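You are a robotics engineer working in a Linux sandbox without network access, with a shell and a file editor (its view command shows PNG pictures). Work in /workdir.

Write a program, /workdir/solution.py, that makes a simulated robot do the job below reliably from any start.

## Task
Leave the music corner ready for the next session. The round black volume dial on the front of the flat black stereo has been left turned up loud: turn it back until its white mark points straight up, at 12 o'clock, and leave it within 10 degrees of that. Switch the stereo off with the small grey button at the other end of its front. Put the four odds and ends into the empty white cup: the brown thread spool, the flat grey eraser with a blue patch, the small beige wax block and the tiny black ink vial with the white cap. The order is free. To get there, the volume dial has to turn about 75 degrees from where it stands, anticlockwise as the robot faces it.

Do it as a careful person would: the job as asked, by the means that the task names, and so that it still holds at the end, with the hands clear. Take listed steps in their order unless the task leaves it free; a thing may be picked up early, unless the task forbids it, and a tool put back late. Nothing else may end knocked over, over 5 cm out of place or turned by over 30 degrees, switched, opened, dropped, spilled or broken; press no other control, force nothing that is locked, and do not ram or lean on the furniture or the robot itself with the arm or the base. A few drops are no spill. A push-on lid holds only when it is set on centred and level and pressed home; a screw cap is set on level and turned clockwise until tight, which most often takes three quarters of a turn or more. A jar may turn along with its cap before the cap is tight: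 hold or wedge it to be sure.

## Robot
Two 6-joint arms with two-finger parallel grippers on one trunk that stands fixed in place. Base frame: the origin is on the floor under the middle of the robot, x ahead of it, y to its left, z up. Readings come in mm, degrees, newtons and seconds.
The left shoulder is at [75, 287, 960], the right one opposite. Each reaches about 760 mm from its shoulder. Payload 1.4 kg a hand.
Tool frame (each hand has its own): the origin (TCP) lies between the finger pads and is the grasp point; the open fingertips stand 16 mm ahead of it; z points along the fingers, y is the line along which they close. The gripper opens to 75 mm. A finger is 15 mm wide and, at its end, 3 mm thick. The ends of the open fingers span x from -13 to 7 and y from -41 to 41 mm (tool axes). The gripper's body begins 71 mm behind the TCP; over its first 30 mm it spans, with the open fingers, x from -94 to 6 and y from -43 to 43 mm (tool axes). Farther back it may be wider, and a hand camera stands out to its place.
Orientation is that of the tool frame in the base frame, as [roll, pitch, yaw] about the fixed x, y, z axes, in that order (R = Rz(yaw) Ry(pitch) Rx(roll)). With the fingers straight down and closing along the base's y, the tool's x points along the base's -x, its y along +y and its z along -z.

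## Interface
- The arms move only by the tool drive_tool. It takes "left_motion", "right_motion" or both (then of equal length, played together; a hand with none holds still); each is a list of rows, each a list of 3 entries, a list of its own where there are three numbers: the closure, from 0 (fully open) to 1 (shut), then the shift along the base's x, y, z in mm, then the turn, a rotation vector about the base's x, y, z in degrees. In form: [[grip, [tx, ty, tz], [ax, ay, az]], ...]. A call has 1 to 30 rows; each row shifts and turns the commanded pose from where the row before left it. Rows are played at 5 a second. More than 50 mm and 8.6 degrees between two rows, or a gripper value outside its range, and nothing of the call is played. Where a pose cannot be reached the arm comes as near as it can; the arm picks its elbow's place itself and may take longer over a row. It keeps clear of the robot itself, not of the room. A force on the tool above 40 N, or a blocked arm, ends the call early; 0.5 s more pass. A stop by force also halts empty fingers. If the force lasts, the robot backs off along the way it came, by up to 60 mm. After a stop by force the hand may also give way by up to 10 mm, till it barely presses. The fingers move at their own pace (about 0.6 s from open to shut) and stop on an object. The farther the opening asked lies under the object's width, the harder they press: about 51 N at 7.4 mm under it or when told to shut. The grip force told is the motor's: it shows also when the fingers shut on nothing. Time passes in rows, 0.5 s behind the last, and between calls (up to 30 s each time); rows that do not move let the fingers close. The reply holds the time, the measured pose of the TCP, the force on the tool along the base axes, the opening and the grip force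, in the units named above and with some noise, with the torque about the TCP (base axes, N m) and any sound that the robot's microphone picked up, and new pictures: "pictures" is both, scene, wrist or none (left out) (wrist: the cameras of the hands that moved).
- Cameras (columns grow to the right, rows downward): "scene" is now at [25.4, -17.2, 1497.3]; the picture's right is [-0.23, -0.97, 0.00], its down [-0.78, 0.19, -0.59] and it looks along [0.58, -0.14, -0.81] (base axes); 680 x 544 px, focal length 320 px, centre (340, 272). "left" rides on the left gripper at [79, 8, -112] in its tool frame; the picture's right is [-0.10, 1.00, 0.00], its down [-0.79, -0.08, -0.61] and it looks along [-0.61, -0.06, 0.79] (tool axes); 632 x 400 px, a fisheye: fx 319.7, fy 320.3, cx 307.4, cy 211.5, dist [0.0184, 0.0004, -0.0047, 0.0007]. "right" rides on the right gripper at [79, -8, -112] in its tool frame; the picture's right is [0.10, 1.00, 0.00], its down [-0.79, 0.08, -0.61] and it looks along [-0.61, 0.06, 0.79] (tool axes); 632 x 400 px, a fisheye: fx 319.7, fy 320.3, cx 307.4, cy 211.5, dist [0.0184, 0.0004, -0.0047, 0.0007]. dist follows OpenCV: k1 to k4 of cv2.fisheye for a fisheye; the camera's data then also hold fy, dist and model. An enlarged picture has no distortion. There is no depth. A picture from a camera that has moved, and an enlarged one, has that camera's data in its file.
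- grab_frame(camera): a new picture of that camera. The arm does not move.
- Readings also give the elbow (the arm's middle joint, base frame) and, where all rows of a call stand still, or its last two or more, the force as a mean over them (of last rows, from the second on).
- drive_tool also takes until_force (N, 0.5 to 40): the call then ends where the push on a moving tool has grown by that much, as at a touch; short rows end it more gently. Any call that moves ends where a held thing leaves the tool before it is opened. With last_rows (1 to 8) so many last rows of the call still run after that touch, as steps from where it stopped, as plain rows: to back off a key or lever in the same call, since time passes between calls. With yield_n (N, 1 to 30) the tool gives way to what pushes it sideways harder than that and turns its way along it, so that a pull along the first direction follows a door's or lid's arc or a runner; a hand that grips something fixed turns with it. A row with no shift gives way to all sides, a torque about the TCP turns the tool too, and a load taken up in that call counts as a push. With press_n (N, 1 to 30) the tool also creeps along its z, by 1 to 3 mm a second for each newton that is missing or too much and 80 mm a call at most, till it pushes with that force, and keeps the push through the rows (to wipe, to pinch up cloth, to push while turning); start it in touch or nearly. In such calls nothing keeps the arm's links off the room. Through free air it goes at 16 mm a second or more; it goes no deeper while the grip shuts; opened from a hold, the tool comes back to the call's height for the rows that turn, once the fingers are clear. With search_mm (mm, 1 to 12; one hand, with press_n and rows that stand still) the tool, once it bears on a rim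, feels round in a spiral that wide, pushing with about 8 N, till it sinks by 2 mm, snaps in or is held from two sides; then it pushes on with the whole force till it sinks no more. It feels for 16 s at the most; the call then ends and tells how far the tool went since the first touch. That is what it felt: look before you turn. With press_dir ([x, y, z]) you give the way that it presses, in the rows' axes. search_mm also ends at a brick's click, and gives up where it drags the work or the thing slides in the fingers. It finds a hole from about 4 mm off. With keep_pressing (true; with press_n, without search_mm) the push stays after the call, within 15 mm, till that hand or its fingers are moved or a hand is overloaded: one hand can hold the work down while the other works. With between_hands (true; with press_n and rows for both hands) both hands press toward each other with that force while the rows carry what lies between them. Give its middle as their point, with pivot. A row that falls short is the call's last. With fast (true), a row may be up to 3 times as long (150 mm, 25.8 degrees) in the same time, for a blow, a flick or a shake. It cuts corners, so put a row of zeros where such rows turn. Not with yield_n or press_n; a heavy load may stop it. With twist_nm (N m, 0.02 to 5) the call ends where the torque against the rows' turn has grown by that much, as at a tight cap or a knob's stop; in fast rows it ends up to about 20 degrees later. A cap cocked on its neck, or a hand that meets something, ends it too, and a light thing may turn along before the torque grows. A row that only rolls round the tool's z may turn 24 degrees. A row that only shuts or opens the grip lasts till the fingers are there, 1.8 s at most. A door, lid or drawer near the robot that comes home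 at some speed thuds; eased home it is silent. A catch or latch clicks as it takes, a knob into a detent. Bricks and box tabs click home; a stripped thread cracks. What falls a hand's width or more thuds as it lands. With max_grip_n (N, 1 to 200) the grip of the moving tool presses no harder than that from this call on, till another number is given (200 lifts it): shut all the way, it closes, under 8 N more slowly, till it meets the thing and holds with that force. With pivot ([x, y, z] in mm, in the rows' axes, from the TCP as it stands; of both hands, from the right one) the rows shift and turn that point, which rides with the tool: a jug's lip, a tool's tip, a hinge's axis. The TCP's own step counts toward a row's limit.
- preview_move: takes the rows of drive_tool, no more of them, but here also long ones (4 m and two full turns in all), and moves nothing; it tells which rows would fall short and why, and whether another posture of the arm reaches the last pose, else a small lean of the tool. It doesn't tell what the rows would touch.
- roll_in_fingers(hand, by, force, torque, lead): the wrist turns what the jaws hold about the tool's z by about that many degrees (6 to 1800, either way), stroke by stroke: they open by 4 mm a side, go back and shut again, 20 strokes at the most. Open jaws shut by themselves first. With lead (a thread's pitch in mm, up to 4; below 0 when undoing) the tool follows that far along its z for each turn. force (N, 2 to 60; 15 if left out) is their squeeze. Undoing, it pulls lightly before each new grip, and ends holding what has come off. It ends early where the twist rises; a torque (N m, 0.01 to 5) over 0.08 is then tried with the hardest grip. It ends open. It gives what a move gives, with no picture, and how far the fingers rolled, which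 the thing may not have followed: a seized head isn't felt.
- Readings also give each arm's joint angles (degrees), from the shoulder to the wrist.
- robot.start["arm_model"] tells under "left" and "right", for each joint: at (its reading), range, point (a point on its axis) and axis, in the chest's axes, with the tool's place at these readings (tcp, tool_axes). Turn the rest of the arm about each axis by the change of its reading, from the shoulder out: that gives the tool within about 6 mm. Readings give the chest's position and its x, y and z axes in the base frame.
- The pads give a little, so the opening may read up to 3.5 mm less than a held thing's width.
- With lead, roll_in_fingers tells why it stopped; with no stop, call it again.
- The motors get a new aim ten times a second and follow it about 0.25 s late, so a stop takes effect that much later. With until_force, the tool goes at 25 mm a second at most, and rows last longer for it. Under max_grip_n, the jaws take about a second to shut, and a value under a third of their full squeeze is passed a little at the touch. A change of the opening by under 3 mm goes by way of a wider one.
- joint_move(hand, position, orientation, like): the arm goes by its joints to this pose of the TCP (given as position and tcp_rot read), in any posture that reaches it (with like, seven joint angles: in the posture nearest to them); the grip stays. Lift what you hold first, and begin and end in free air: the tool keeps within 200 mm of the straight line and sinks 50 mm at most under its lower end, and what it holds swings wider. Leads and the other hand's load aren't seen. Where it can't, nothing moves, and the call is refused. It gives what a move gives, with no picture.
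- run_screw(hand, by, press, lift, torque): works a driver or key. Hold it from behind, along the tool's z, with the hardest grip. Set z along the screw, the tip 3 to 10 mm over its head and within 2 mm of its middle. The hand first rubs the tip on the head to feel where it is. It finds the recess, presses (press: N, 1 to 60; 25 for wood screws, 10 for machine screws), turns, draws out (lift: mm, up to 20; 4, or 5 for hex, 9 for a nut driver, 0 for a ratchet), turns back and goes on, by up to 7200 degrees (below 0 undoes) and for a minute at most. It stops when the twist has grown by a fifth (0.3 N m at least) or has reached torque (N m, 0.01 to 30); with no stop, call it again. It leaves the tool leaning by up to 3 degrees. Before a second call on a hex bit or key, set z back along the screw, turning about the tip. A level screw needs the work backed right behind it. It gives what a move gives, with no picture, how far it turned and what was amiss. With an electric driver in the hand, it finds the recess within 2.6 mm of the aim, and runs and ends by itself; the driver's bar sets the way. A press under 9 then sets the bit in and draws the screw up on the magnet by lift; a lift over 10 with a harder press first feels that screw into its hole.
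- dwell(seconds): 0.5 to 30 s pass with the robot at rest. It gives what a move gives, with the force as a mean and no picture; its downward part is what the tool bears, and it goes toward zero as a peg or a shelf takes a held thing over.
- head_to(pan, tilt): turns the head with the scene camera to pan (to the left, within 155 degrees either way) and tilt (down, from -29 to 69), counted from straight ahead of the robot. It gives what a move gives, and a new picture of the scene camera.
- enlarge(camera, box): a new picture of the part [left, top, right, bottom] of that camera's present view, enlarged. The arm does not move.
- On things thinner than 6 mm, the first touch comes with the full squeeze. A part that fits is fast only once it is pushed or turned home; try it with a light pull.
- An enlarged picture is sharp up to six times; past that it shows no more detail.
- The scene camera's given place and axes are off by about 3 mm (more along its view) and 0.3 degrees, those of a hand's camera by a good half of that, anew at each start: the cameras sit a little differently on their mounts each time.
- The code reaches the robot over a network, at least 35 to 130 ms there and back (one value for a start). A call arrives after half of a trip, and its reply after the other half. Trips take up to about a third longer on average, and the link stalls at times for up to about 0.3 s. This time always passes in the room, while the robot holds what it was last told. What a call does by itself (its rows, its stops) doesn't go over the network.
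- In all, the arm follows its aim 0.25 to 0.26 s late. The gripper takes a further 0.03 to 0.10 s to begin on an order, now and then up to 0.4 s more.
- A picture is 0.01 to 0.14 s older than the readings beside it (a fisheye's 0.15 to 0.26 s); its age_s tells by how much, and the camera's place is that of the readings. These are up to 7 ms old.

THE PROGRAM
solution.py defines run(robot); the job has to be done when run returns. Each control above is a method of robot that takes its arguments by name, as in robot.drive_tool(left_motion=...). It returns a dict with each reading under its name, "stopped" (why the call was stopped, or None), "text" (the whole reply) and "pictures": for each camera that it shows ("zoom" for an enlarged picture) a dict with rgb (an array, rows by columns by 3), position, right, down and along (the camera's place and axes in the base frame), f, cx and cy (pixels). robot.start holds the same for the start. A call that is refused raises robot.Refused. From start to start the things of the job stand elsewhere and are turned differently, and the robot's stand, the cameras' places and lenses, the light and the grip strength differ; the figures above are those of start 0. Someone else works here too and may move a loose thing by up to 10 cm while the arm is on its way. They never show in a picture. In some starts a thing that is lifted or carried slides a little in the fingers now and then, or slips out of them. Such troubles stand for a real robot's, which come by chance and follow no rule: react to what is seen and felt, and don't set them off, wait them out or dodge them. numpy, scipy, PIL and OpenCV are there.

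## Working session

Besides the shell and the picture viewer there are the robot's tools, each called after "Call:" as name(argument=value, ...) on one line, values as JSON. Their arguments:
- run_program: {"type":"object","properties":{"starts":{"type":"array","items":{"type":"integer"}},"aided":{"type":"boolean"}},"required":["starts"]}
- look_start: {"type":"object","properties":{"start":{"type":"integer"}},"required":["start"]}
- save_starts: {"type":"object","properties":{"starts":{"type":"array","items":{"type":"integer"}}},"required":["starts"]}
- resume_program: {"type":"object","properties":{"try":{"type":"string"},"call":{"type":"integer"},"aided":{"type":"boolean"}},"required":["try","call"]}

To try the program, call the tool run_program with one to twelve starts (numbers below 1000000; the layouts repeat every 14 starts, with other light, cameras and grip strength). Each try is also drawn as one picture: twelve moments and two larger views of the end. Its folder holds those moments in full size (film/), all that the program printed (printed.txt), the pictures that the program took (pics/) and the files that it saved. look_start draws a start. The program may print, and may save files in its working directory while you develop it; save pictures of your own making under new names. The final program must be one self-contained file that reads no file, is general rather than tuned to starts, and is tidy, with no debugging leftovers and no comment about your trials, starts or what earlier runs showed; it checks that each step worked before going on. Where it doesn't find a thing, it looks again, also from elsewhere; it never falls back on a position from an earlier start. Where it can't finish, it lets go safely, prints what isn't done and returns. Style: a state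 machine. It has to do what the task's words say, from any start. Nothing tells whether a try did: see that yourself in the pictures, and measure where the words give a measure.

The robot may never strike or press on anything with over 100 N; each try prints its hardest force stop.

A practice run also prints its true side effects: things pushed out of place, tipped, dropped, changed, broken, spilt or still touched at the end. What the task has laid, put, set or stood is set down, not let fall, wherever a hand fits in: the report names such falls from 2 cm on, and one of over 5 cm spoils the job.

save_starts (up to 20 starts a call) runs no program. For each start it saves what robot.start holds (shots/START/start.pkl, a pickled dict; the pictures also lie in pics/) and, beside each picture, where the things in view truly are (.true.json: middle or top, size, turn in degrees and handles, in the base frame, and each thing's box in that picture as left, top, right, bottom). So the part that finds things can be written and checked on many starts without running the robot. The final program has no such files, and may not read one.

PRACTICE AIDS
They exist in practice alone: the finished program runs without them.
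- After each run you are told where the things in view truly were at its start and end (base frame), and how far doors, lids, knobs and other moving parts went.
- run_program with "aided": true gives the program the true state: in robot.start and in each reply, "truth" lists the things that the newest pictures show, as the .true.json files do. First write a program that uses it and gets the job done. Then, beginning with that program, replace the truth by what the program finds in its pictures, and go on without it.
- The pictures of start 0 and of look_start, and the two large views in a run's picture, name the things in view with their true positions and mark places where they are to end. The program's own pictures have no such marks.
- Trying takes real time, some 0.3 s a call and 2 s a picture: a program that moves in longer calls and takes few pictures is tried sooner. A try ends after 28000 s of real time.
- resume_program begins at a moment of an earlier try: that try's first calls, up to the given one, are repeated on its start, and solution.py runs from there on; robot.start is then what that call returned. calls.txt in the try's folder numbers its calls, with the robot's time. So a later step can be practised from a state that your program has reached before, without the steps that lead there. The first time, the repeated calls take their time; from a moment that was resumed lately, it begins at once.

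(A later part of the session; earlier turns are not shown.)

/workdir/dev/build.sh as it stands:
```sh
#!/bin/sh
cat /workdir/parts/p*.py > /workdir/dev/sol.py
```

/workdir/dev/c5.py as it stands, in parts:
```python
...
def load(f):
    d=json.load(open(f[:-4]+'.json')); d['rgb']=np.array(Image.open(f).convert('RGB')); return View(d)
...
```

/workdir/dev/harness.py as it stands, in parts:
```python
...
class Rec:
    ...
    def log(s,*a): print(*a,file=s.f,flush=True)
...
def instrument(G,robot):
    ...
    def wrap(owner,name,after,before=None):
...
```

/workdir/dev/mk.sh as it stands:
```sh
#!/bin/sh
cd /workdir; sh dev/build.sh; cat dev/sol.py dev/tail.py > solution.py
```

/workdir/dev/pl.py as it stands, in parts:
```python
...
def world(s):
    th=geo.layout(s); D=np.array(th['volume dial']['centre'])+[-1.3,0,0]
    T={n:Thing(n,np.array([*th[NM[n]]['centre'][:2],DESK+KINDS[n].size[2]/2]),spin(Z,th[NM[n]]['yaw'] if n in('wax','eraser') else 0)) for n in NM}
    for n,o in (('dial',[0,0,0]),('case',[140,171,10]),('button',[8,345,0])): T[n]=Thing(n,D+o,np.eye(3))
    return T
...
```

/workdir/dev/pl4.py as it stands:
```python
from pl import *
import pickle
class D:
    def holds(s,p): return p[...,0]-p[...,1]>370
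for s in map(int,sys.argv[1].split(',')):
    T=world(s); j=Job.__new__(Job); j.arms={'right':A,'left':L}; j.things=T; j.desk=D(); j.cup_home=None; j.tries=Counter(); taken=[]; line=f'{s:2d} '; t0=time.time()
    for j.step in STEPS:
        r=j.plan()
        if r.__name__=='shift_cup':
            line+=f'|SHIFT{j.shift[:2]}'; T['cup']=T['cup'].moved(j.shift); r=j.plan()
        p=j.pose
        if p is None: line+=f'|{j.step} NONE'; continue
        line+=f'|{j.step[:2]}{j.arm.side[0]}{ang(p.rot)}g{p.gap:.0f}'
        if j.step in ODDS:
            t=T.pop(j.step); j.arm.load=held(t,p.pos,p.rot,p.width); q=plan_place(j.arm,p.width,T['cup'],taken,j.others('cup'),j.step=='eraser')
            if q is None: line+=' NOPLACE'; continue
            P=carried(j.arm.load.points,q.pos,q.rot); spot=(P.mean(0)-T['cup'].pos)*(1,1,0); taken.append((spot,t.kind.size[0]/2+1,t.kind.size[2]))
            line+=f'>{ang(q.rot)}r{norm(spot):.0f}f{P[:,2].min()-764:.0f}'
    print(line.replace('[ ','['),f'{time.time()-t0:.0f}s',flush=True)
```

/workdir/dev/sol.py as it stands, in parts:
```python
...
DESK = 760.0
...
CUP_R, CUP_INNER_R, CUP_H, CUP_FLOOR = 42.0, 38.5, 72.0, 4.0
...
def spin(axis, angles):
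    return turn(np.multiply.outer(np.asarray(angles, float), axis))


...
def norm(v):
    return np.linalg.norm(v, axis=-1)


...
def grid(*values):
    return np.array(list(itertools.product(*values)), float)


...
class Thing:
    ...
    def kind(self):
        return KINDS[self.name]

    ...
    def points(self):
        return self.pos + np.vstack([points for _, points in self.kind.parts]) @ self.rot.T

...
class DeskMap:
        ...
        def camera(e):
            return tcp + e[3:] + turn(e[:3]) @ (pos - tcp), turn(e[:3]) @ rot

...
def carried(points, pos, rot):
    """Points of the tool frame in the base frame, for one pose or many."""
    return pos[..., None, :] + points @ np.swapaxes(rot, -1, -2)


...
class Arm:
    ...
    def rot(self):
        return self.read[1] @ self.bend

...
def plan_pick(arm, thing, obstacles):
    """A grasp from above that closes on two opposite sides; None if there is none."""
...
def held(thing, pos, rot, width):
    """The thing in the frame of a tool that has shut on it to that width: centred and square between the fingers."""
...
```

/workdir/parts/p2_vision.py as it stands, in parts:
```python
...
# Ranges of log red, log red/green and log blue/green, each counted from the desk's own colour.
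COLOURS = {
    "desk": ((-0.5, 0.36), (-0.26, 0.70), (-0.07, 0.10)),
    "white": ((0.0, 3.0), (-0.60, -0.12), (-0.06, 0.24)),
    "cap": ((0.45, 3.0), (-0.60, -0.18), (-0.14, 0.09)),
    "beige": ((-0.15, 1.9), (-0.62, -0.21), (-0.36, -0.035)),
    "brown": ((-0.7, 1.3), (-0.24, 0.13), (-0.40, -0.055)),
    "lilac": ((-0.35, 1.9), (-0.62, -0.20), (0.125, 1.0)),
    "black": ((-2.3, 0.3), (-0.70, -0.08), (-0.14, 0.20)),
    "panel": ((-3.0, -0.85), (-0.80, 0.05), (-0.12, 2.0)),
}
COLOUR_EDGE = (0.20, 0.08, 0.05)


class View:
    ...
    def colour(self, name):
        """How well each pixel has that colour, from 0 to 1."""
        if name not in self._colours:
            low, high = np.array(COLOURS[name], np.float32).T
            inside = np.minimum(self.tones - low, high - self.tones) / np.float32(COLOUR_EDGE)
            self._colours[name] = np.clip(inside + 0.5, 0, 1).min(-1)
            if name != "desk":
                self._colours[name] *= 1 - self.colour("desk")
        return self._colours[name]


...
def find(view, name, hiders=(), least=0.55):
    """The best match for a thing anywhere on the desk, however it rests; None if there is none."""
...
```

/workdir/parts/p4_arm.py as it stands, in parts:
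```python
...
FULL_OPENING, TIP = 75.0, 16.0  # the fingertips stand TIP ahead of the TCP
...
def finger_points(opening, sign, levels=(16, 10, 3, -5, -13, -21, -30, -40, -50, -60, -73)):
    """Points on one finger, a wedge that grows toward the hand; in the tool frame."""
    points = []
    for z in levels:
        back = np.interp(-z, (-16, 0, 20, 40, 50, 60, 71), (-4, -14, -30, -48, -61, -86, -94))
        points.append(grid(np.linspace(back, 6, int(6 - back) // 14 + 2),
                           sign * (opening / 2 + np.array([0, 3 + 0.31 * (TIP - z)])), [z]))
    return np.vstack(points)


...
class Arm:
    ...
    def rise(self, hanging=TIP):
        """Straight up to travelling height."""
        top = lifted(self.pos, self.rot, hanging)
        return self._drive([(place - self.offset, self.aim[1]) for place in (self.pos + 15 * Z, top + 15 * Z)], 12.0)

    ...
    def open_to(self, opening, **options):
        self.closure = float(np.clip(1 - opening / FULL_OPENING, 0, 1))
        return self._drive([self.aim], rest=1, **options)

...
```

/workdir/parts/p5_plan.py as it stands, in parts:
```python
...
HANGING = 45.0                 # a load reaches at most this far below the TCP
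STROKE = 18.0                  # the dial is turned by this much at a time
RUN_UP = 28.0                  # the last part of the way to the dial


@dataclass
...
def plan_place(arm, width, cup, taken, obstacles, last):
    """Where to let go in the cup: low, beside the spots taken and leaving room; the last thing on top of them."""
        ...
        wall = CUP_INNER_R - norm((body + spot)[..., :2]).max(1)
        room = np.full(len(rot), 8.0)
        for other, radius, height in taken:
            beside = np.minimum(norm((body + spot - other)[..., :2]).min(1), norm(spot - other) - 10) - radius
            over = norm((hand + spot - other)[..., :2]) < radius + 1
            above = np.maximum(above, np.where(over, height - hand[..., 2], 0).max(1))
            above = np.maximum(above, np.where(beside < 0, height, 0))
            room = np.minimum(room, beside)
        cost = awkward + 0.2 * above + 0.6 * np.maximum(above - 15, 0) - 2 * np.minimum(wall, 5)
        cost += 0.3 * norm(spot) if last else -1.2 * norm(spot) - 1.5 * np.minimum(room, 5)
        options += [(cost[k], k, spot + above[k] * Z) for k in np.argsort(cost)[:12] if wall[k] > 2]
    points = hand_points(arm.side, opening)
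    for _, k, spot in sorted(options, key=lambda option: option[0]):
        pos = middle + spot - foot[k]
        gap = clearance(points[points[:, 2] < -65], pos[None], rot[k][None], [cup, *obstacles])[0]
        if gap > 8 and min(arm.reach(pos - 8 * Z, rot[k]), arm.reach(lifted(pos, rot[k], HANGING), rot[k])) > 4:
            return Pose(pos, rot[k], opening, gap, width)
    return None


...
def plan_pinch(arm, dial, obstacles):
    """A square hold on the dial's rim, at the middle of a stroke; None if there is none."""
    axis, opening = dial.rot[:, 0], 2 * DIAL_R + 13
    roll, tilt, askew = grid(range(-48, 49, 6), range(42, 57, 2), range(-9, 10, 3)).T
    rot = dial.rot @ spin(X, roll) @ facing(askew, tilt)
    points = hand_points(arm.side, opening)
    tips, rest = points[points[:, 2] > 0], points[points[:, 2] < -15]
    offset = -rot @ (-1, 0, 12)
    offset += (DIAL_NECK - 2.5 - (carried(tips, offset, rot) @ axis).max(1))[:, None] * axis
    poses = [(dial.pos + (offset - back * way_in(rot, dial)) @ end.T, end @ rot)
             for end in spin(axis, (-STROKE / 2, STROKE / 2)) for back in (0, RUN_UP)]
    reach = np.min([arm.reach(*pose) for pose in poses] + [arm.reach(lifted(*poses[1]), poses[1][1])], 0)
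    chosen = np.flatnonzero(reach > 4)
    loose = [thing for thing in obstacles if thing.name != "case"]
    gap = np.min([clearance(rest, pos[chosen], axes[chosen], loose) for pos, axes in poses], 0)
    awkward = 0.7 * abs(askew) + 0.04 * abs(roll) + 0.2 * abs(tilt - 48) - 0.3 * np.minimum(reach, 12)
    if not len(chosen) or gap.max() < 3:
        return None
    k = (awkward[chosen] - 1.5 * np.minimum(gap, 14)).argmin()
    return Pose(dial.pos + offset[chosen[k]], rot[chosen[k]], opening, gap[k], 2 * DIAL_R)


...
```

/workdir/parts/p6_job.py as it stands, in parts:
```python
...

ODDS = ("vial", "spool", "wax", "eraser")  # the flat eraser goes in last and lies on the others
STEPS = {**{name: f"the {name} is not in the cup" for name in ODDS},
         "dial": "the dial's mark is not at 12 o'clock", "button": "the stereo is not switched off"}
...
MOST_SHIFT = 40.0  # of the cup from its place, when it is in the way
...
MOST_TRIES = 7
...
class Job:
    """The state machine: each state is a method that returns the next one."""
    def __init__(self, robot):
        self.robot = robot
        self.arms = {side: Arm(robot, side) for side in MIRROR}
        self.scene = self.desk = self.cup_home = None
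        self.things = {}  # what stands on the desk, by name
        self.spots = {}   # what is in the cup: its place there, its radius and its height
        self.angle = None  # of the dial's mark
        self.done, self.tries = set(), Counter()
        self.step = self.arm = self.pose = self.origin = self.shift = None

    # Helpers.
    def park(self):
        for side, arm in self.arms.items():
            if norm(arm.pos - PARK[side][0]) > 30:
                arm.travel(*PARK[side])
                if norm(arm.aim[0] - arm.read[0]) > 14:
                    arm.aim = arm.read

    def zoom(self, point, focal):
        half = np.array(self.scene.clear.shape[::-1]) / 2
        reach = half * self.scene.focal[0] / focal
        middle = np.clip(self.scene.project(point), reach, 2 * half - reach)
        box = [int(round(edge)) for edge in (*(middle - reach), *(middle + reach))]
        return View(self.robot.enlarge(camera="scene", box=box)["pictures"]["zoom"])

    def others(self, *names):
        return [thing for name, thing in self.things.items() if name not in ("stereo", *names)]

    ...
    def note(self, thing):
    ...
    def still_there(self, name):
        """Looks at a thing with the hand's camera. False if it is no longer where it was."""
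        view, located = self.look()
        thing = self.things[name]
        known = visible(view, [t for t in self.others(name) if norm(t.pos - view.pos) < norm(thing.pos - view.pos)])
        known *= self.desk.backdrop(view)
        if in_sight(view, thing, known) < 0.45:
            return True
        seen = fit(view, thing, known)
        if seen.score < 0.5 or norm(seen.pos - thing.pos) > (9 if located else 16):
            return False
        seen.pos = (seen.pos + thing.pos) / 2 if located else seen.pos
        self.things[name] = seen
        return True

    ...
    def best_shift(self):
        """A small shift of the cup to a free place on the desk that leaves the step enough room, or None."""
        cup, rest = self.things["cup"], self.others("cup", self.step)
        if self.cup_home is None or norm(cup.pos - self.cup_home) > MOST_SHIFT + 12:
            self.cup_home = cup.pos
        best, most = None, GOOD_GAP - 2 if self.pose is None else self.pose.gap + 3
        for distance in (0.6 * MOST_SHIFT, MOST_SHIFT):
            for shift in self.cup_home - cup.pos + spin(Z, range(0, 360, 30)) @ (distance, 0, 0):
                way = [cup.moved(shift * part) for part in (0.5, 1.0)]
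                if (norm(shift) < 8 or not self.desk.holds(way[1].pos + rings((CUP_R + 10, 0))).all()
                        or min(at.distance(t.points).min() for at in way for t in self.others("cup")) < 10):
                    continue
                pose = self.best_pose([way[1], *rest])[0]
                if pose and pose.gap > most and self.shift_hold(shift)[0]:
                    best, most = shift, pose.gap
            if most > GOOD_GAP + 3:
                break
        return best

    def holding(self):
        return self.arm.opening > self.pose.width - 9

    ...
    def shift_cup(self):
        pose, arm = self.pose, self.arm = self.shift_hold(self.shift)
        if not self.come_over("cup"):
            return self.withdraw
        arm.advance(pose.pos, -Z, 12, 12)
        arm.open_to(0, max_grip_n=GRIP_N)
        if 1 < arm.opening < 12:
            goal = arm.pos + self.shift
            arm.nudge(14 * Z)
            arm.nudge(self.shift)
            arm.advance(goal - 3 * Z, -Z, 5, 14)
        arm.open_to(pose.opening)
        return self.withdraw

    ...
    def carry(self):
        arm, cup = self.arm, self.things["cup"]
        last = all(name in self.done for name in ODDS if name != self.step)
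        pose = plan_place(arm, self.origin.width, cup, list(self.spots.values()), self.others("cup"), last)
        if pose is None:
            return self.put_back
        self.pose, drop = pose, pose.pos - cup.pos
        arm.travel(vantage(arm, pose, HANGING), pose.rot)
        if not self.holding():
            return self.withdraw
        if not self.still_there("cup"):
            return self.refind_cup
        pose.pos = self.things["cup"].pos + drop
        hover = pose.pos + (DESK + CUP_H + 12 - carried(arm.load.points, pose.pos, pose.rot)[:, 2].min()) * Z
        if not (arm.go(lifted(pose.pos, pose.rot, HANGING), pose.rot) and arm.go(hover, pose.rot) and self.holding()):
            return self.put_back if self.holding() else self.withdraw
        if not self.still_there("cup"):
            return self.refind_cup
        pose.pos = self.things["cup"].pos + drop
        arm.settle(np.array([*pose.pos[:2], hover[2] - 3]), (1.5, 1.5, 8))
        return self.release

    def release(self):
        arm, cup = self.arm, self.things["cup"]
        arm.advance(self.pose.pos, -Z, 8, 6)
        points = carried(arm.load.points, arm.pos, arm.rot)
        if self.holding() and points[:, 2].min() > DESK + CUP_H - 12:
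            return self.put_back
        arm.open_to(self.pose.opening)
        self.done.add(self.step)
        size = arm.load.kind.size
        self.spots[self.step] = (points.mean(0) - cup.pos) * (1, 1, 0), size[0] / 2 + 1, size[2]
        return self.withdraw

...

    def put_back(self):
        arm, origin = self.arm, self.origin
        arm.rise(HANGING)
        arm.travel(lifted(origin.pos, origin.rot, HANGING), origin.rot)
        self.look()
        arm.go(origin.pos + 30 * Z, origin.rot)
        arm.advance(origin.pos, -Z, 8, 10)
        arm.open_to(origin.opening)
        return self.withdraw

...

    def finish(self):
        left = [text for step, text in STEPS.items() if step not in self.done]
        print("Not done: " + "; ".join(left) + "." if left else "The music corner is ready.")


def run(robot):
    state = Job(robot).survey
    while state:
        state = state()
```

```bash
cd /workdir; cat > dev/ed.py <<'E'
def sub(f,a,b):
    f='/workdir/parts/'+f; s=open(f).read(); assert s.count(a)==1,(f,a,s.count(a)); open(f,'w').write(s.replace(a,b))
def between(f,a,b,new):
    f='/workdir/parts/'+f; s=open(f).read(); assert s.count(a)==1,(a,s.count(a)); i=s.index(a); j=s.index(b,i); open(f,'w').write(s[:i]+new+s[j:])
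E
cd dev; python3 - <<'E'
from ed import *
between('p2_vision.py','COLOURS = {','COLOUR_EDGE =','''COLOURS = {
    "desk": [((-0.5, 0.36), (-0.26, 0.70), (-0.07, 0.10))],
    "white": [((0.0, 3.0), (-0.60, -0.12), (-0.06, 0.24))],
    "cap": [((0.45, 3.0), (-0.60, -0.18), (-0.14, 0.09))],
    "beige": [((-0.15, 1.9), (-0.62, -0.21), (-0.36, -0.035))],
    "brown": [((-0.7, 1.3), (-0.24, 0.13), (-0.40, -0.055)),  # in the light
              ((-1.1, 0.5), (-0.10, 0.55), (-0.70, -0.17))],  # in the shade
    "lilac": [((-0.35, 1.9), (-0.62, -0.20), (0.125, 1.0))],
    "black": [((-2.3, 0.3), (-0.70, -0.08), (-0.14, 0.20))],
    "panel": [((-3.0, -0.85), (-0.80, 0.05), (-0.12, 2.0))],
}
''')
sub('p2_vision.py','''            low, high = np.array(COLOURS[name], np.float32).T
            inside = np.minimum(self.tones - low, high - self.tones) / np.float32(COLOUR_EDGE)
            self._colours[name] = np.clip(inside + 0.5, 0, 1).min(-1)
''','''            inside = [np.minimum(self.tones - low, high - self.tones) / np.float32(COLOUR_EDGE)
                      for low, high in np.array(COLOURS[name], np.float32).mT]
            self._colours[name] = np.clip(np.min(inside, -1).max(0) + 0.5, 0, 1)
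''')
sub('p4_arm.py','(-4, -14, -30, -48, -61, -86, -94)','(-11, -14, -30, -48, -61, -86, -94)')
sub('p5_plan.py','''    tips, rest = points[points[:, 2] > 0], points[points[:, 2] < -15]
''','''    tips, rest = grid((-4, 6), (-opening / 2 - 3, opening / 2 + 3), [TIP]), points[points[:, 2] < -15]
''')
sub('p5_plan.py','''RUN_UP = 28.0                  # the last part of the way to the dial
''','''RUN_UP = 28.0                  # the last part of the way to the dial
MOST_DROP = 50.0               # a thing is not let go any higher over the cup's floor
''')
sub('p5_plan.py','''for k in np.argsort(cost)[:12] if wall[k] > 2]''','''for k in np.argsort(cost)[:12]
                    if wall[k] > 3 and above[k] < MOST_DROP - 2]''')
sub('p5_plan.py','''- 2 * np.minimum(wall, 5)''','''- 2 * np.minimum(wall, 6)''')
f='p6_job.py'
sub(f,'''ODDS = ("vial", "spool", "wax", "eraser")  # the flat eraser goes in last and lies on the others''','''ODDS = ("wax", "spool", "vial", "eraser")  # the tallest goes in first; the flat eraser lies on the others''')
sub(f,'''        self.scene = self.desk = self.cup_home = None
''','''        self.scene = self.desk = None
''')
sub(f,'''        self.angle = None  # of the dial's mark
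''','''        self.blocked = []  # the same for places in the cup where the load met something
        self.missed = {}  # where a hand's camera looked for a thing in vain
        self.cup_shifted = np.zeros(3)
        self.angle = None  # of the dial's mark
''')
sub(f,'''        """Looks at a thing with the hand's camera. False if it is no longer where it was."""''','''        """Looks at a thing with the hand's camera. False if it seems moved, unless the head saw it there again."""''')
sub(f,'''> (9 if located else 16):
            return False
''','''> (9 if located else 16):
            before, self.missed[name] = self.missed.get(name, np.inf), thing.pos
            return norm(before - thing.pos) < 5
''')
sub(f,'''        if self.cup_home is None or norm(cup.pos - self.cup_home) > MOST_SHIFT + 12:
            self.cup_home = cup.pos
''','')
sub(f,'''            for shift in self.cup_home - cup.pos + spin(Z, range(0, 360, 30)) @ (distance, 0, 0):''','''            for shift in spin(Z, range(0, 360, 30)) @ (distance, 0, 0) - self.cup_shifted:''')
sub(f,'''            goal = arm.pos + self.shift
''','''            goal = arm.pos + self.shift
            self.cup_shifted += self.shift
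''')
sub(f,'''        self.pose = self.origin
''','''        self.pose, self.blocked = self.origin, []
''')
sub(f,'''        pose = plan_place(arm, self.origin.width, cup, list(self.spots.values()), self.others("cup"), last)''','''        taken = [*self.spots.values(), *self.blocked]
        pose = plan_place(arm, self.origin.width, cup, taken, self.others("cup"), last)''')
between(f,'''        if self.holding() and points[:, 2].min() > DESK + CUP_H - 12:''','''    def put_back''','''        spot, height = (points.mean(0) - cup.pos) * (1, 1, 0), points[:, 2].min() - DESK - CUP_FLOOR
        if self.holding() and height > MOST_DROP:
            self.blocked.append((spot, 0, height))
            return self.refind_cup
        arm.open_to(self.pose.opening)
        self.done.add(self.step)
        size = arm.load.kind.size
        self.spots[self.step] = spot, size[0] / 2 + 1, size[2]
        return self.withdraw

    def refind_cup(self):
        """The cup has been moved or touched: finds it again from the head, the load still in the hand."""
        self.tries[self.step] += 1
        self.arm.rise(HANGING)
        self.park()
        close = self.zoom(self.things["cup"].pos, 1150)
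        cup = find(close, "cup", [self.things["case"]], 0.6)
        if not self.holding():
            return self.withdraw
        if cup is None or self.tries[self.step] > MOST_TRIES:
            return self.put_back
        self.note(cup)
        return self.carry

''')
E
sed -i 's/j.cup_home=None/j.cup_shifted=np.zeros(3)/; s/T\[.cup.\]=T\[.cup.\].moved(j.shift);/T["cup"]=T["cup"].moved(j.shift); j.cup_shifted+=j.shift;/' pl4.py; sh build.sh; (python3 pl4.py 0,1,2,3,4,5,6 > /tmp/a.txt &  python3 pl4.py 7,8,9,10,11,12,13 > /tmp/b.txt; wait); cat /tmp/a.txt /tmp/b.txt | tr -s ' '
```

```text
 0 |war[-30 27 0]g42>[23 34 0]r18f2|spr[28 31 0]g46>[11 22 0]r16f33|vir[22 31 0]g17>[-36 35 -11]r20f47|err[28 45 12]g11>[47 22 0]r6f38|SHIFT[-0. -24.]|dir[-6 50 -5]g15|bul[-89 67 66]g18 15s
 1 |war[26 16 0]g15>[29 22 0]r18f14|spr[9 27 0]g22>[17 18 0]r16f32|vir[9 27 0]g39>[89 22 0]r20f46|err[57 44 0]g28>[77 30 0]r8f37|dir[0 48 0]g26|bul[-89 67 66]g18 11s
 2 |war[13 27 0]g50>[26 34 0]r18f2|spr[51 27 0]g12>[14 18 0]r16f32|vir[9 27 0]g39>[-33 35 -12]r17f47|err[36 31 0]g33>[74 26 0]r9f39|dir[9 51 17]g14|bul[-89 67 66]g18 11s
 3 |war[50 27 0]g28>[29 34 0]r18f2|SHIFT[-21. -12.]|spl[-58 43 0]g15>[-97 54 0]r16f28|vir[7 27 0]g39>[-30 22 0]r17f46|err[36 43 0]g28>[77 30 0]r8f37|dir[0 56 29]g15|bul[-89 67 66]g18 22s
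 4 |war[1 27 0]g53>[43 33 0]r17f0|spr[33 27 0]g34>[43 17 0]r17f32|vir[9 27 0]g28>[-40 29 0]r17f37|err[-18 24 6]g13>[-16 26 0]r6f37|SHIFT[-0. -40.]|dir[-9 50 -11]g15|bul[-89 67 66]g18 19s
 5 |war[57 27 0]g32>[25 34 0]r18f2|spr[46 27 0]g14>[1 13 0]r16f27|vir[4 27 0]g39>[85 29 0]r17f48|err[-70 23 11]g16>[-34 17 0]r6f37|dir[0 48 6]g17|bul[-89 67 66]g18 10s
 6 |war[-1 27 0]g33>[25 34 0]r18f2|spl[-70 52 0]g14>[-84 54 0]r20f39|vir[7 27 0]g20>[1 25 0]r20f47|err[68 35 0]g32>[25 34 0]r0f47|dir[0 56 29]g14|bul[-89 67 66]g18 9s
 7 |war[-12 27 0]g14>[30 34 0]r18f2|spr[4 31 0]g18>[18 18 0]r16f32|vir[3 27 0]g39>[-29 35 -11]r17f47|err[16 48 0]g17>[18 34 0]r0f48|SHIFT[12. 21.]|dir[9 52 23]g16|bul[-89 67 66]g18 14s
 8 |war[43 27 0]g21>[23 34 0]r18f2|spr[22 39 0]g18>[11 30 0]r16f35|vir[12 27 0]g39>[-12 30 0]r13f42|err[10 48 0]g15>[23 34 0]r0f48|SHIFT[-12. 21.]|dir[10 53 29]g16|bul[-89 67 66]g18 11s
 9 |war[14 27 0]g38>[30 34 0]r18f2|spr[33 27 0]g46>[18 17 0]r16f32|vir[9 27 0]g15>[-29 35 -11]r17f47|err[-42 32 6]g14>[-29 30 0]r6f38|SHIFT[-0. -24.]|dir[-9 54 -17]g14|bul[-89 67 66]g18 16s
10 |war[-11 27 0]g43>[44 33 0]r17f0|spr[5 43 0]g18>[44 33 0]r17f35|vir[7 27 0]g39>[-39 35 12]r17f36|err[-20 48 0]g17>[20 34 0]r0f48|SHIFT[20. 35.]|dir[3 55 29]g15|bul[-89 67 66]g18 10s
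11 |war[-6 27 0]g17>[25 34 0]r18f2|spr[22 27 0]g12>[1 13 0]r16f27|vir[3 27 0]g39>[85 29 0]r17f48|err[21 32 0]g33>[73 26 0]r9f39|dir[0 49 11]g18|bul[-89 67 66]g18 10s
12 |war[70 27 0]g31>[26 34 0]r18f2|spr[28 31 0]g33>[14 22 0]r16f33|vir[4 27 0]g18>[-33 35 -11]r17f47|err[-52 32 0]g14>[-21 18 0]r9f37|SHIFT[20. -35.]|dir[-9 54 -17]g15|bul[-89 67 66]g18 18s
13 |war[-13 27 0]g56>[30 34 0]r18f2|spr[33 27 0]g44>[30 17 0]r14f28|vir[15 32 0]g16>[-41 35 -12]r20f47|err[11 27 0]g17>[-29 25 0]r6f40|SHIFT[20. -35.]|dir[-6 52 -17]g16|bul[-89 67 66]g18 20s
```

```bash
cd /workdir/dev; cat > pl5.py <<'E'
from pl import *
for s in range(14):
    T=world(s); taken=[]; line=f'{s:2d} '
    for n in sys.argv[1].split(','):
        t=T.pop(n); p=plan_pick(A,t,list(T.values())); arm=A
        if p is None: line+=f'|{n} NONE'; continue
        arm.load=held(t,p.pos,p.rot,p.width); q=plan_place(arm,p.width,T['cup'],taken,[x for k,x in T.items() if k!='cup'],n=='eraser')
        if q is None: line+=' NOPLACE'; continue
        P=carried(arm.load.points,q.pos,q.rot); spot=(P.mean(0)-T['cup'].pos)*(1,1,0); taken.append((spot,t.kind.size[0]/2+1,t.kind.size[2]))
        lean=np.degrees(np.arccos(abs((q.rot@arm.load.rot)[2,2])))
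        line+=f'|{n[:2]} g{p.gap:.0f} r{norm(spot):.0f} f{P[:,2].min()-764:.0f} l{lean:.0f}'
    print(line,flush=True)
E
(python3 pl5.py vial,wax,spool,eraser > /tmp/a.txt &  python3 pl5.py vial,spool,wax,eraser > /tmp/b.txt; wait); cat /tmp/a.txt /tmp/b.txt | tr -s ' '
```

```text
 0 |vi g17 r16 f19 l2|wa g42 r16 f18 l10|sp g46 r20 f44 l2|er g11 r0 f47 l1
 1 |vi g39 r16 f18 l6|wa g15 r16 f18 l2|sp g22 r20 f42 l2|er g28 r8 f40 l6
 2 |vi g39 r16 f20 l10|wa g50 r16 f19 l6|sp g12 r20 f45 l2|er g33 r0 f47 l2
 3 |vi g39 r16 f22 l6|wa g28 r18 f23 l6|sp g3 r22 f48 l2|er g28 r6 f40 l6
 4 |vi g28 r17 f20 l10|wa g53 r16 f18 l10|sp g34 r20 f45 l2|er g13 r8 f38 l9
 5 |vi g39 r16 f20 l10|wa g32 r16 f19 l6|sp g14 r20 f45 l2|er g16 r9 f38 l1
 6 |vi g15 r16 f20 l10|wa g33 r16 f19 l6|sp g5 r20 f47 l2|er g32 r0 f47 l2
 7 |vi g14 r16 f22 l2|wa g14 r16 f18 l10|sp g18 r20 f44 l2|er g17 r0 f48 l14
 8 |vi g16 r16 f18 l6|wa g58 r20 f28 l2|sp g18 r22 f48 l2|er g15 r0 f48 l14
 9 |vi g15 r16 f22 l6|wa g38 r16 f18 l10|sp g46 r20 f45 l2|er g14 r8 f40 l5
10 |vi g25 r17 f20 l10|wa g43 r14 f21 l2|sp g18 r20 f41 l2|er g17 r0 f48 l14
11 |vi g38 r16 f20 l10|wa g17 r16 f19 l6|sp g12 r20 f45 l2|er g33 r0 f47 l2
12 |vi g18 r16 f20 l10|wa g31 r16 f19 l6|sp g33 r20 f44 l2|er g14 r0 f47 l2
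13 |vi g16 r17 f20 l6|wa g56 r16 f18 l10|sp g44 r20 f45 l2|er g17 r0 f47 l2
 0 |vi g17 r16 f19 l2|sp g36 r16 f33 l10|wa g42 r16 f31 l2|er g11 r0 f47 l1
 1 |vi g39 r16 f18 l6|sp g22 r14 f19 l2|wa g15 r22 f30 l2|er g28 r6 f37 l10
 2 |vi g39 r16 f20 l10|sp g12 r16 f32 l10|wa g50 r20 f34 l2|er g33 r4 f40 l2
 3 |vi g39 r16 f22 l6|sp g3 r18 f39 l6|wa g28 r18 f34 l2|er g28 r9 f37 l10
 4 |vi g28 r17 f20 l10|sp g33 r17 f32 l10|wa g53 r20 f38 l2|er g13 r4 f37 l3
 5 |vi g39 r16 f20 l10|sp g14 r16 f32 l10|wa g32 r20 f34 l2|er g16 r4 f37 l1
 6 |vi g15 r16 f20 l10|sp g5 r16 f35 l10|wa g33 r20 f34 l2|er g32 r4 f38 l6
 7 |vi g14 r16 f22 l2|sp g18 r16 f33 l10|wa g14 r20 f31 l2|er g17 r0 f48 l14
 8 |vi g16 r16 f18 l6|sp g18 r16 f35 l10|wa g58 r20 f38 l2|er g15 r0 f48 l14
 9 |vi g15 r16 f22 l6|sp g36 r16 f32 l10|wa g38 r20 f38 l2|er g14 r4 f37 l1
10 |vi g25 r17 f20 l10|sp g18 r17 f35 l10|wa g43 r20 f38 l2|er g17 r0 f48 l14
11 |vi g38 r16 f20 l10|sp g12 r16 f32 l10|wa g17 r20 f34 l2|er g33 r4 f40 l2
12 |vi g18 r16 f20 l10|sp g28 r16 f33 l10|wa g31 r20 f34 l2|er g14 r4 f40 l2
13 |vi g16 r17 f20 l6|sp g38 r17 f32 l10|wa g56 r20 f38 l2|er g17 r4 f38 l6
```

```bash
cd /workdir/dev; python3 - <<'E'
from ed import *
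f='p6_job.py'
sub(f,'''ODDS = ("wax", "spool", "vial", "eraser")  # the tallest goes in first; the flat eraser lies on the others''','''ODDS = ("vial", "spool", "wax", "eraser")  # the flat eraser goes in last and lies on the others''')
sub(f,'''        if self.holding() and height > MOST_DROP:
            self.blocked''','''        if not self.holding():
            return self.withdraw
        if height > MOST_DROP:
            self.blocked''')
between(f,'''    def finish(self):''','''def run(robot):''','''    # States that end.

    def recover(self):
        """After a refused call: sets down what is held and looks anew, unless that keeps happening."""
        self.tries["refused"] += 1
        if self.tries["refused"] > MOST_TRIES:
            return self.finish
        for arm in self.arms.values():
            arm.aim = arm.read
        if self.arm is None:
            return self.survey
        return self.put_back if self.arm.load else self.withdraw

    def finish(self):
        left = [text for step, text in STEPS.items() if step not in self.done]
        print("Not done: " + "; ".join(left) + "." if left else "The music corner is ready.")


''')
sub(f,'''    state = Job(robot).survey
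    while state:
        state = state()''','''    job = Job(robot)
    state = job.survey
    while state:
        try:
            state = state()
        except robot.Refused as refusal:
            print("Refused:", refusal)
            state = job.recover
''')
E
cat > tail.py <<'E'


import sys; sys.path.insert(0,'/workdir/dev')
from harness import Rec, instrument
_run=run
def run(robot):
    robot=Rec(robot); instrument(globals(),robot)
    try: _run(robot)
    finally: robot.close()
E
cat >> harness.py <<'E'
    wrap(Job,'__init__',lambda r,b,j,*x:setattr(robot,'job',j))
    for n in 'shift_cup approach grip carry release refind_cup put_back withdraw reach_dial turn_dial press recover finish search'.split():
        wrap(Job,n,lambda *a:None,lambda j,n=n:log('==',n,j.step,'call',robot.n))
    wrap(G,'displays_lit',lambda r,b,*a:None)
E
cat > sm.sh <<'E'
#!/bin/sh
# one line per event worth a look
for d in "$@"; do echo "-- $d: $(grep -c '^  #' $d/log.txt) moves; $(grep '^==' $d/log.txt | awk '{print $2":"substr($3,1,2)}' | grep -v '^search\|^withdraw\|^grip\|^carry\|^turn' | sed 's/approach/a/;s/release/r/;s/reach_dial/d/;s/shift_cup/SH/;s/press/p/' | tr '\n' ' ')"
grep "THERE.*False\|LOOK False\|SWUNG False\|LYING" $d/log.txt | tr -s ' ' | cut -c1-200 | uniq | head -${N:-8}
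grep "^  #" $d/log.txt | grep -v "F\[[^]]*\] *$" | grep -v "heard: click" | tr -s ' ' | cut -c1-170 | head -${N:-8}
grep "^TRUTH" $d/log.txt | tail -1 | tr -s ' ' | cut -c1-200
done
E
sh mk.sh; grep -n "def run" ../solution.py; cd ..; python3 -c "import solution"
```

```text
1254:def run(robot):
1269:def run(robot):
```

Call:
run_program(starts=[101,102,103,104,106,107,108,110], aided=true)

```text
start 101: the program ran to its end; ended at 455 s after 311 calls; force stops 0; side effects: none; picture: runs/015_start101/film.png
truly, at the start (base frame, mm): thread spool middle [601.0, 7.0, 778.0], turned -45.0 degrees; mixing cup middle [535.0, -34.0, 796.0], turned -41.0 degrees; eraser middle [667.0, -166.0, 766.0], turned -54.0 degrees; wax block middle [521.0, -129.0, 783.0], turned -41.0 degrees; ink vial middle [545.0, -233.0, 777.0], turned -45.0 degrees; volume dial middle [741.0, -118.0, 786.0], turned to 75.0 degrees (shut -120.0, open 120.0); craft foam sheet middle [424.0, -269.0, 761.0]; craft foam sheet middle [304.0, -389.0, 761.0]; vial cap middle [545.0, -233.0, 793.0], turned -45.0 degrees; blank pulpboard coaster middle [520.0, -421.0, 761.0], turned -40.0 degrees; ink pad middle [439.0, -495.0, 767.0], turned -45.0 degrees; rubber stamp middle [389.0, -551.0, 799.0], turned -35.0 degrees
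truly, at the end (base frame, mm): thread spool middle [519.0, -48.0, 782.0], turned 58.0 degrees; mixing cup middle [540.0, -35.0, 796.0], turned -38.0 degrees; eraser middle [545.0, -19.0, 794.0], turned -107.0 degrees; wax block middle [547.0, -26.0, 777.0], turned -48.0 degrees; ink vial middle [554.0, -54.0, 775.0], turned -51.0 degrees; volume dial middle [741.0, -118.0, 786.0], turned to 3.2 degrees (shut -120.0, open 120.0); stereo power button middle [750.0, 227.0, 786.0], slid to -0.0 (shut 0.0, open 4.0); craft foam sheet middle [304.0, -389.0, 761.0]; craft foam sheet middle [424.0, -269.0, 761.0]; baren middle [74.0, -527.0, 790.0], turned -45.0 degrees; rubber stamp middle [389.0, -551.0, 799.0], turned -35.0 degrees; ink pad middle [439.0, -495.0, 767.0], turned -45.0 degrees; blank pulpboard coaster middle [520.0, -421.0, 761.0], turned -40.0 degrees; paper sheet middle [267.0, -660.0, 760.0]
truly, parts that move: volume dial turns from -120 (shut) to 120 (open) degrees: 75 at the start, 3.2 to 75 on the way, 3.2 at the end; stereo power button slides from 0 (shut) to 4 (open) mm: -0 at the start, -0 to 3.2 on the way, -0 at the end; left hutch drawer slides from 0 (shut) to 130 (open) mm: 0 at the start, 0 to 0 on the way, 0 at the end
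The music corner is ready.

start 102: the program ran to its end; ended at 388 s after 296 calls; force stops 0; side effects: none; picture: runs/015_start102/film.png
truly, at the start (base frame, mm): thread spool middle [530.0, 7.0, 778.0], turned -45.0 degrees; mixing cup middle [532.0, -134.0, 796.0], turned -44.0 degrees; eraser middle [605.0, -192.0, 766.0], turned -127.0 degrees; wax block middle [424.0, -76.0, 783.0], turned -87.0 degrees; ink vial middle [474.0, -233.0, 777.0], turned -45.0 degrees; volume dial middle [670.0, -118.0, 786.0], turned to 75.0 degrees (shut -120.0, open 120.0); craft foam sheet middle [354.0, -269.0, 761.0]; vial cap middle [474.0, -233.0, 793.0], turned -45.0 degrees; craft foam sheet middle [233.0, -389.0, 761.0]; blank pulpboard coaster middle [449.0, -421.0, 761.0], turned -40.0 degrees; ink pad middle [368.0, -495.0, 767.0], turned -45.0 degrees
truly, at the end (base frame, mm): thread spool middle [510.0, -179.0, 782.0], turned -14.0 degrees; mixing cup middle [535.0, -176.0, 796.0], turned -43.0 degrees; eraser middle [532.0, -161.0, 811.0], turned -54.0 degrees; wax block middle [546.0, -177.0, 804.0], turned -96.0 degrees; volume dial middle [670.0, -118.0, 786.0], turned to 1.8 degrees (shut -120.0, open 120.0); stereo power button middle [679.0, 227.0, 786.0], slid to -0.0 (shut 0.0, open 4.0); craft foam sheet middle [233.0, -389.0, 761.0]; craft foam sheet middle [354.0, -269.0, 761.0]; ink pad middle [368.0, -495.0, 767.0], turned -45.0 degrees; rubber stamp middle [318.0, -551.0, 799.0], turned -35.0 degrees; blank pulpboard coaster middle [449.0, -421.0, 761.0], turned -40.0 degrees; baren middle [4.0, -527.0, 790.0], turned -45.0 degrees; paper sheet middle [196.0, -660.0, 760.0]; paint bottle middle [587.0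, -550.0, 945.0], turned -17.0 degrees; paint bottle middle [535.0, -592.0, 1091.0], turned -26.0 degrees; bottle cap middle [587.0, -550.0, 1019.0], turned -17.0 degrees
truly, parts that move: volume dial turns from -120 (shut) to 120 (open) degrees: 75 at the start, 1.8 to 75 on the way, 1.8 at the end; stereo power button slides from 0 (shut) to 4 (open) mm: -0 at the start, -0 to 1.8 on the way, -0 at the end; left hutch drawer slides from 0 (shut) to 130 (open) mm: 0 at the start, 0 to 0 on the way, 0 at the end
The music corner is ready.

start 103: the program ran to its end; ended at 293 s after 231 calls; force stops 0; side effects: none; picture: runs/015_start103/film.png
truly, at the start (base frame, mm): thread spool middle [566.0, -28.0, 778.0], turned -45.0 degrees; mixing cup middle [511.0, -85.0, 796.0], turned -118.0 degrees; eraser middle [603.0, -232.0, 766.0], turned 12.0 degrees; wax block middle [450.0, -148.0, 783.0], turned -35.0 degrees; ink vial middle [509.0, -268.0, 777.0], turned -45.0 degrees; volume dial middle [706.0, -153.0, 786.0], turned to 75.0 degrees (shut -120.0, open 120.0); stereo power button middle [714.0, 192.0, 786.0], slid to -0.0 (shut 0.0, open 4.0); craft foam sheet middle [389.0, -304.0, 761.0]; vial cap middle [509.0, -269.0, 793.0], turned -45.0 degrees; craft foam sheet middle [269.0, -424.0, 761.0]; blank pulpboard coaster middle [485.0, -456.0, 761.0], turned -40.0 degrees
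truly, at the end (base frame, mm): thread spool middle [496.0, -105.0, 782.0], turned -62.0 degrees; mixing cup middle [510.0, -92.0, 796.0], turned -120.0 degrees; eraser middle [513.0, -98.0, 811.0], turned 32.0 degrees; wax block middle [510.0, -70.0, 787.0], turned -30.0 degrees; ink vial middle [529.0, -94.0, 781.0], turned -47.0 degrees; volume dial middle [706.0, -153.0, 786.0], turned to -0.6 degrees (shut -120.0, open 120.0); stereo power button middle [714.0, 192.0, 786.0], slid to -0.0 (shut 0.0, open 4.0); craft foam sheet middle [269.0, -424.0, 761.0]; craft foam sheet middle [389.0, -304.0, 761.0]; ink pad middle [403.0, -530.0, 767.0], turned -45.0 degrees; rubber stamp middle [354.0, -587.0, 799.0], turned -35.0 degrees; blank pulpboard coaster middle [485.0, -456.0, 761.0], turned -40.0 degrees; baren middle [39.0, -562.0, 790.0], turned -45.0 degrees; paper sheet middle [232.0, -695.0, 760.0]; vial cap middle [529.0, -94.0, 797.0], turned -47.0 degrees; paint bottle middle [570.0, -628.0, 1091.0], turned -26.0 degrees
truly, parts that move: volume dial turns from -120 (shut) to 120 (open) degrees: 75 at the start, -0.6 to 75 on the way, -0.6 at the end; stereo power button slides from 0 (shut) to 4 (open) mm: -0 at the start, -0 to 0.4 on the way, -0 at the end; left hutch drawer slides from 0 (shut) to 130 (open) mm: 0 at the start, 0 to 0 on the way, 0 at the end
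The music corner is ready.

start 104: the program ran to its end; ended at 343 s after 256 calls; force stops 0; side effects: none; picture: runs/015_start104/film.png
truly, at the start (base frame, mm): thread spool middle [601.0, 7.0, 778.0], turned -45.0 degrees; mixing cup middle [557.0, -63.0, 796.0], turned -148.0 degrees; eraser middle [587.0, -280.0, 766.0], turned 162.0 degrees; wax block middle [508.0, -168.0, 783.0], turned 86.0 degrees; ink vial middle [545.0, -233.0, 777.0], turned -45.0 degrees; volume dial middle [741.0, -118.0, 786.0], turned to 75.0 degrees (shut -120.0, open 120.0); craft foam sheet middle [424.0, -269.0, 761.0]; craft foam sheet middle [304.0, -389.0, 761.0]; vial cap middle [545.0, -233.0, 793.0], turned -45.0 degrees; blank pulpboard coaster middle [520.0, -421.0, 761.0], turned -40.0 degrees; ink pad middle [439.0, -495.0, 767.0], turned -45.0 degrees; rubber stamp middle [389.0, -551.0, 799.0], turned -35.0 degrees
truly, at the end (base frame, mm): thread spool middle [548.0, -39.0, 782.0], turned -1.0 degrees; mixing cup middle [557.0, -63.0, 796.0], turned -148.0 degrees; eraser middle [549.0, -71.0, 794.0], turned 109.0 degrees; wax block middle [558.0, -74.0, 778.0], turned -149.0 degrees; ink vial middle [578.0, -57.0, 781.0], turned -43.0 degrees; volume dial middle [741.0, -118.0, 786.0], turned to 1.6 degrees (shut -120.0, open 120.0); stereo power button middle [750.0, 227.0, 786.0], slid to -0.0 (shut 0.0, open 4.0); craft foam sheet middle [304.0, -389.0, 761.0]; craft foam sheet middle [424.0, -269.0, 761.0]; rubber stamp middle [389.0, -551.0, 799.0], turned -35.0 degrees; baren middle [74.0, -527.0, 790.0], turned -45.0 degrees; ink pad middle [439.0, -495.0, 767.0], turned -45.0 degrees; blank pulpboard coaster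 middle [520.0, -421.0, 761.0], turned -40.0 degrees; paper sheet middle [267.0, -660.0, 760.0]
truly, parts that move: volume dial turns from -120 (shut) to 120 (open) degrees: 75 at the start, 1.6 to 75.5 on the way, 1.6 at the end; stereo power button slides from 0 (shut) to 4 (open) mm: -0 at the start, -0 to 2.9 on the way, -0 at the end; left hutch drawer slides from 0 (shut) to 130 (open) mm: 0 at the start, 0 to 0 on the way, 0 at the end
The music corner is ready.

start 106: the program ran to its end; ended at 456 s after 316 calls; force stops 0; side effects: none; picture: runs/015_start106/film.png
truly, at the start (base frame, mm): thread spool middle [566.0, 42.0, 778.0], turned -45.0 degrees; mixing cup middle [580.0, -72.0, 796.0], turned -110.0 degrees; eraser middle [713.0, -175.0, 766.0], turned 0.0 degrees; wax block middle [461.0, -157.0, 783.0], turned -49.0 degrees; ink vial middle [509.0, -198.0, 777.0], turned -45.0 degrees; volume dial middle [705.0, -83.0, 786.0], turned to 75.0 degrees (shut -120.0, open 120.0); craft foam sheet middle [389.0, -233.0, 761.0]; vial cap middle [509.0, -198.0, 793.0], turned -45.0 degrees; craft foam sheet middle [269.0, -354.0, 761.0]; blank pulpboard coaster middle [484.0, -385.0, 761.0], turned -40.0 degrees; ink pad middle [403.0, -460.0, 767.0], turned -45.0 degrees; rubber stamp middle [354.0, -516.0, 799.0], turned -35.0 degrees
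truly, at the end (base frame, mm): thread spool middle [550.0, -70.0, 782.0], turned -32.0 degrees; mixing cup middle [571.0, -57.0, 796.0], turned -112.0 degrees; eraser middle [562.0, -39.0, 786.0], turned 52.0 degrees; wax block middle [575.0, -77.0, 787.0], turned -98.0 degrees; ink vial middle [583.0, -53.0, 781.0], turned -18.0 degrees; volume dial middle [705.0, -83.0, 786.0], turned to 1.3 degrees (shut -120.0, open 120.0); stereo power button middle [714.0, 262.0, 786.0], slid to -0.0 (shut 0.0, open 4.0); craft foam sheet middle [269.0, -354.0, 761.0]; rubber stamp middle [354.0, -516.0, 799.0], turned -35.0 degrees; craft foam sheet middle [389.0, -233.0, 761.0]; ink pad middle [403.0, -460.0, 767.0], turned -45.0 degrees; baren middle [39.0, -491.0, 790.0], turned -45.0 degrees; blank pulpboard coaster middle [484.0, -385.0, 761.0], turned -40.0 degrees; paper sheet middle [231.0, -624.0, 760.0]; paint bottle middle [570.0, -557.0, 1091.0], turned -26.0 degrees; bottle cap middle [622.0, -515.0, 1019.0], turned -17.0 degrees
truly, parts that move: volume dial turns from -120 (shut) to 120 (open) degrees: 75 at the start, 1.3 to 75.3 on the way, 1.3 at the end; stereo power button slides from 0 (shut) to 4 (open) mm: -0 at the start, -0 to 1.9 on the way, -0 at the end; left hutch drawer slides from 0 (shut) to 130 (open) mm: 0 at the start, 0 to 0 on the way, 0 at the end
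Not done: the eraser is not in the cup.

start 107: the program ran to its end; ended at 374 s after 297 calls; force stops 0; side effects: none; picture: runs/015_start107/film.png
truly, at the start (base frame, mm): thread spool middle [530.0, 7.0, 778.0], turned -45.0 degrees; mixing cup middle [525.0, -148.0, 796.0], turned 144.0 degrees; eraser middle [634.0, -306.0, 766.0], turned -160.0 degrees; wax block middle [441.0, -61.0, 783.0], turned 14.0 degrees; ink vial middle [474.0, -233.0, 777.0], turned -45.0 degrees; volume dial middle [670.0, -118.0, 786.0], turned to 75.0 degrees (shut -120.0, open 120.0); craft foam sheet middle [354.0, -269.0, 761.0]; vial cap middle [474.0, -233.0, 793.0], turned -45.0 degrees; craft foam sheet middle [233.0, -389.0, 761.0]; blank pulpboard coaster middle [449.0, -421.0, 761.0], turned -40.0 degrees; ink pad middle [368.0, -495.0, 767.0], turned -45.0 degrees; rubber stamp middle [318.0, -551.0, 799.0], turned -35.0 degrees
truly, at the end (base frame, mm): thread spool middle [487.0, -177.0, 782.0], turned -62.0 degrees; mixing cup middle [511.0, -172.0, 796.0], turned 147.0 degrees; wax block middle [523.0, -179.0, 809.0], turned -32.0 degrees; ink vial middle [530.0, -164.0, 781.0], turned -30.0 degrees; volume dial middle [670.0, -118.0, 786.0], turned to 2.3 degrees (shut -120.0, open 120.0); stereo power button middle [679.0, 227.0, 786.0], slid to -0.0 (shut 0.0, open 4.0); craft foam sheet middle [233.0, -389.0, 761.0]; craft foam sheet middle [354.0, -269.0, 761.0]; ink pad middle [368.0, -495.0, 767.0], turned -45.0 degrees; rubber stamp middle [318.0, -551.0, 799.0], turned -35.0 degrees; blank pulpboard coaster middle [449.0, -421.0, 761.0], turned -40.0 degrees; baren middle [4.0, -527.0, 790.0], turned -45.0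 degrees; vial cap middle [530.0, -163.0, 798.0], turned -30.0 degrees; paper sheet middle [196.0, -660.0, 760.0]; paint bottle middle [535.0, -592.0, 1091.0], turned -26.0 degrees; paint bottle middle [587.0, -550.0, 945.0], turned -17.0 degrees
truly, parts that move: volume dial turns from -120 (shut) to 120 (open) degrees: 75 at the start, 2.3 to 75 on the way, 2.3 at the end; stereo power button slides from 0 (shut) to 4 (open) mm: -0 at the start, -0 to 1.7 on the way, -0 at the end; left hutch drawer slides from 0 (shut) to 130 (open) mm: 0 at the start, 0 to 0 on the way, 0 at the end
The music corner is ready.

start 108: the program ran to its end; ended at 405 s after 297 calls; force stops 0; side effects: none; picture: runs/015_start108/film.png
truly, at the start (base frame, mm): thread spool middle [601.0, 7.0, 778.0], turned -45.0 degrees; mixing cup middle [593.0, -103.0, 796.0], turned 144.0 degrees; eraser middle [709.0, -331.0, 766.0], turned 155.0 degrees; wax block middle [489.0, -159.0, 783.0], turned -102.0 degrees; ink vial middle [544.0, -233.0, 777.0], turned -45.0 degrees; volume dial middle [741.0, -118.0, 786.0], turned to 75.0 degrees (shut -120.0, open 120.0); craft foam sheet middle [424.0, -269.0, 761.0]; craft foam sheet middle [304.0, -389.0, 761.0]; vial cap middle [544.0, -233.0, 793.0], turned -45.0 degrees; blank pulpboard coaster middle [520.0, -421.0, 761.0], turned -40.0 degrees; ink pad middle [438.0, -495.0, 767.0], turned -45.0 degrees; rubber stamp middle [389.0, -552.0, 799.0], turned -35.0 degrees
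truly, at the end (base frame, mm): mixing cup middle [620.0, -67.0, 796.0], turned 147.0 degrees; eraser middle [603.0, -58.0, 805.0], turned 151.0 degrees; wax block middle [632.0, -72.0, 810.0], turned -100.0 degrees; ink vial middle [636.0, -52.0, 781.0], turned -1.0 degrees; volume dial middle [741.0, -118.0, 786.0], turned to 4.8 degrees (shut -120.0, open 120.0); stereo power button middle [750.0, 227.0, 786.0], slid to -0.0 (shut 0.0, open 4.0); craft foam sheet middle [304.0, -389.0, 761.0]; craft foam sheet middle [424.0, -269.0, 761.0]; rubber stamp middle [389.0, -552.0, 799.0], turned -35.0 degrees; baren middle [74.0, -527.0, 790.0], turned -45.0 degrees; ink pad middle [438.0, -495.0, 767.0], turned -45.0 degrees; blank pulpboard coaster middle [520.0, -421.0, 761.0], turned -40.0 degrees; paper sheet middle [267.0, -660.0, 760.0]
truly, parts that move: volume dial turns from -120 (shut) to 120 (open) degrees: 75 at the start, 4.8 to 75 on the way, 4.8 at the end; stereo power button slides from 0 (shut) to 4 (open) mm: -0 at the start, -0 to 2.1 on the way, -0 at the end; left hutch drawer slides from 0 (shut) to 130 (open) mm: 0 at the start, 0 to 0 on the way, 0 at the end
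The music corner is ready.

start 110: the program ran to its end; ended at 371 s after 282 calls; force stops 0; side effects: none; picture: runs/015_start110/film.png
truly, at the start (base frame, mm): thread spool middle [566.0, -28.0, 778.0], turned -45.0 degrees; mixing cup middle [555.0, -172.0, 796.0], turned 2.0 degrees; eraser middle [611.0, -344.0, 766.0], turned 37.0 degrees; wax block middle [467.0, -78.0, 783.0], turned 69.0 degrees; ink vial middle [509.0, -269.0, 777.0], turned -45.0 degrees; volume dial middle [705.0, -153.0, 786.0], turned to 75.0 degrees (shut -120.0, open 120.0); stereo power button middle [714.0, 192.0, 786.0], slid to -0.0 (shut 0.0, open 4.0); craft foam sheet middle [389.0, -304.0, 761.0]; vial cap middle [509.0, -269.0, 793.0], turned -45.0 degrees; craft foam sheet middle [269.0, -424.0, 761.0]; blank pulpboard coaster middle [484.0, -456.0, 761.0], turned -40.0 degrees; ink pad middle [403.0, -530.0, 767.0], turned -45.0 degrees; rubber stamp middle [354.0, -587.0, 799.0], turned -35.0 degrees
truly, at the end (base frame, mm): thread spool middle [515.0, -218.0, 782.0], turned -43.0 degrees; mixing cup middle [537.0, -209.0, 796.0], turned 8.0 degrees; wax block middle [549.0, -227.0, 787.0], turned -14.0 degrees; ink vial middle [550.0, -203.0, 781.0], turned -23.0 degrees; volume dial middle [705.0, -153.0, 786.0], turned to 1.7 degrees (shut -120.0, open 120.0); stereo power button middle [714.0, 192.0, 786.0], slid to -0.0 (shut 0.0, open 4.0); craft foam sheet middle [269.0, -424.0, 761.0]; craft foam sheet middle [389.0, -304.0, 761.0]; ink pad middle [403.0, -530.0, 767.0], turned -45.0 degrees; rubber stamp middle [354.0, -587.0, 799.0], turned -35.0 degrees; blank pulpboard coaster middle [484.0, -456.0, 761.0], turned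 -40.0 degrees; baren middle [39.0, -562.0, 790.0], turned -45.0 degrees; vial cap middle [550.0, -203.0, 797.0], turned -23.0 degrees; paper sheet middle [231.0, -695.0, 760.0]; paint bottle middle [570.0, -628.0, 1091.0], turned -26.0 degrees
truly, parts that move: volume dial turns from -120 (shut) to 120 (open) degrees: 75 at the start, 1.7 to 75.1 on the way, 1.7 at the end; stereo power button slides from 0 (shut) to 4 (open) mm: -0 at the start, -0 to 3.7 on the way, -0 at the end; left hutch drawer slides from 0 (shut) to 130 (open) mm: 0 at the start, 0 to 0 on the way, 0 at the end
The music corner is ready.
```

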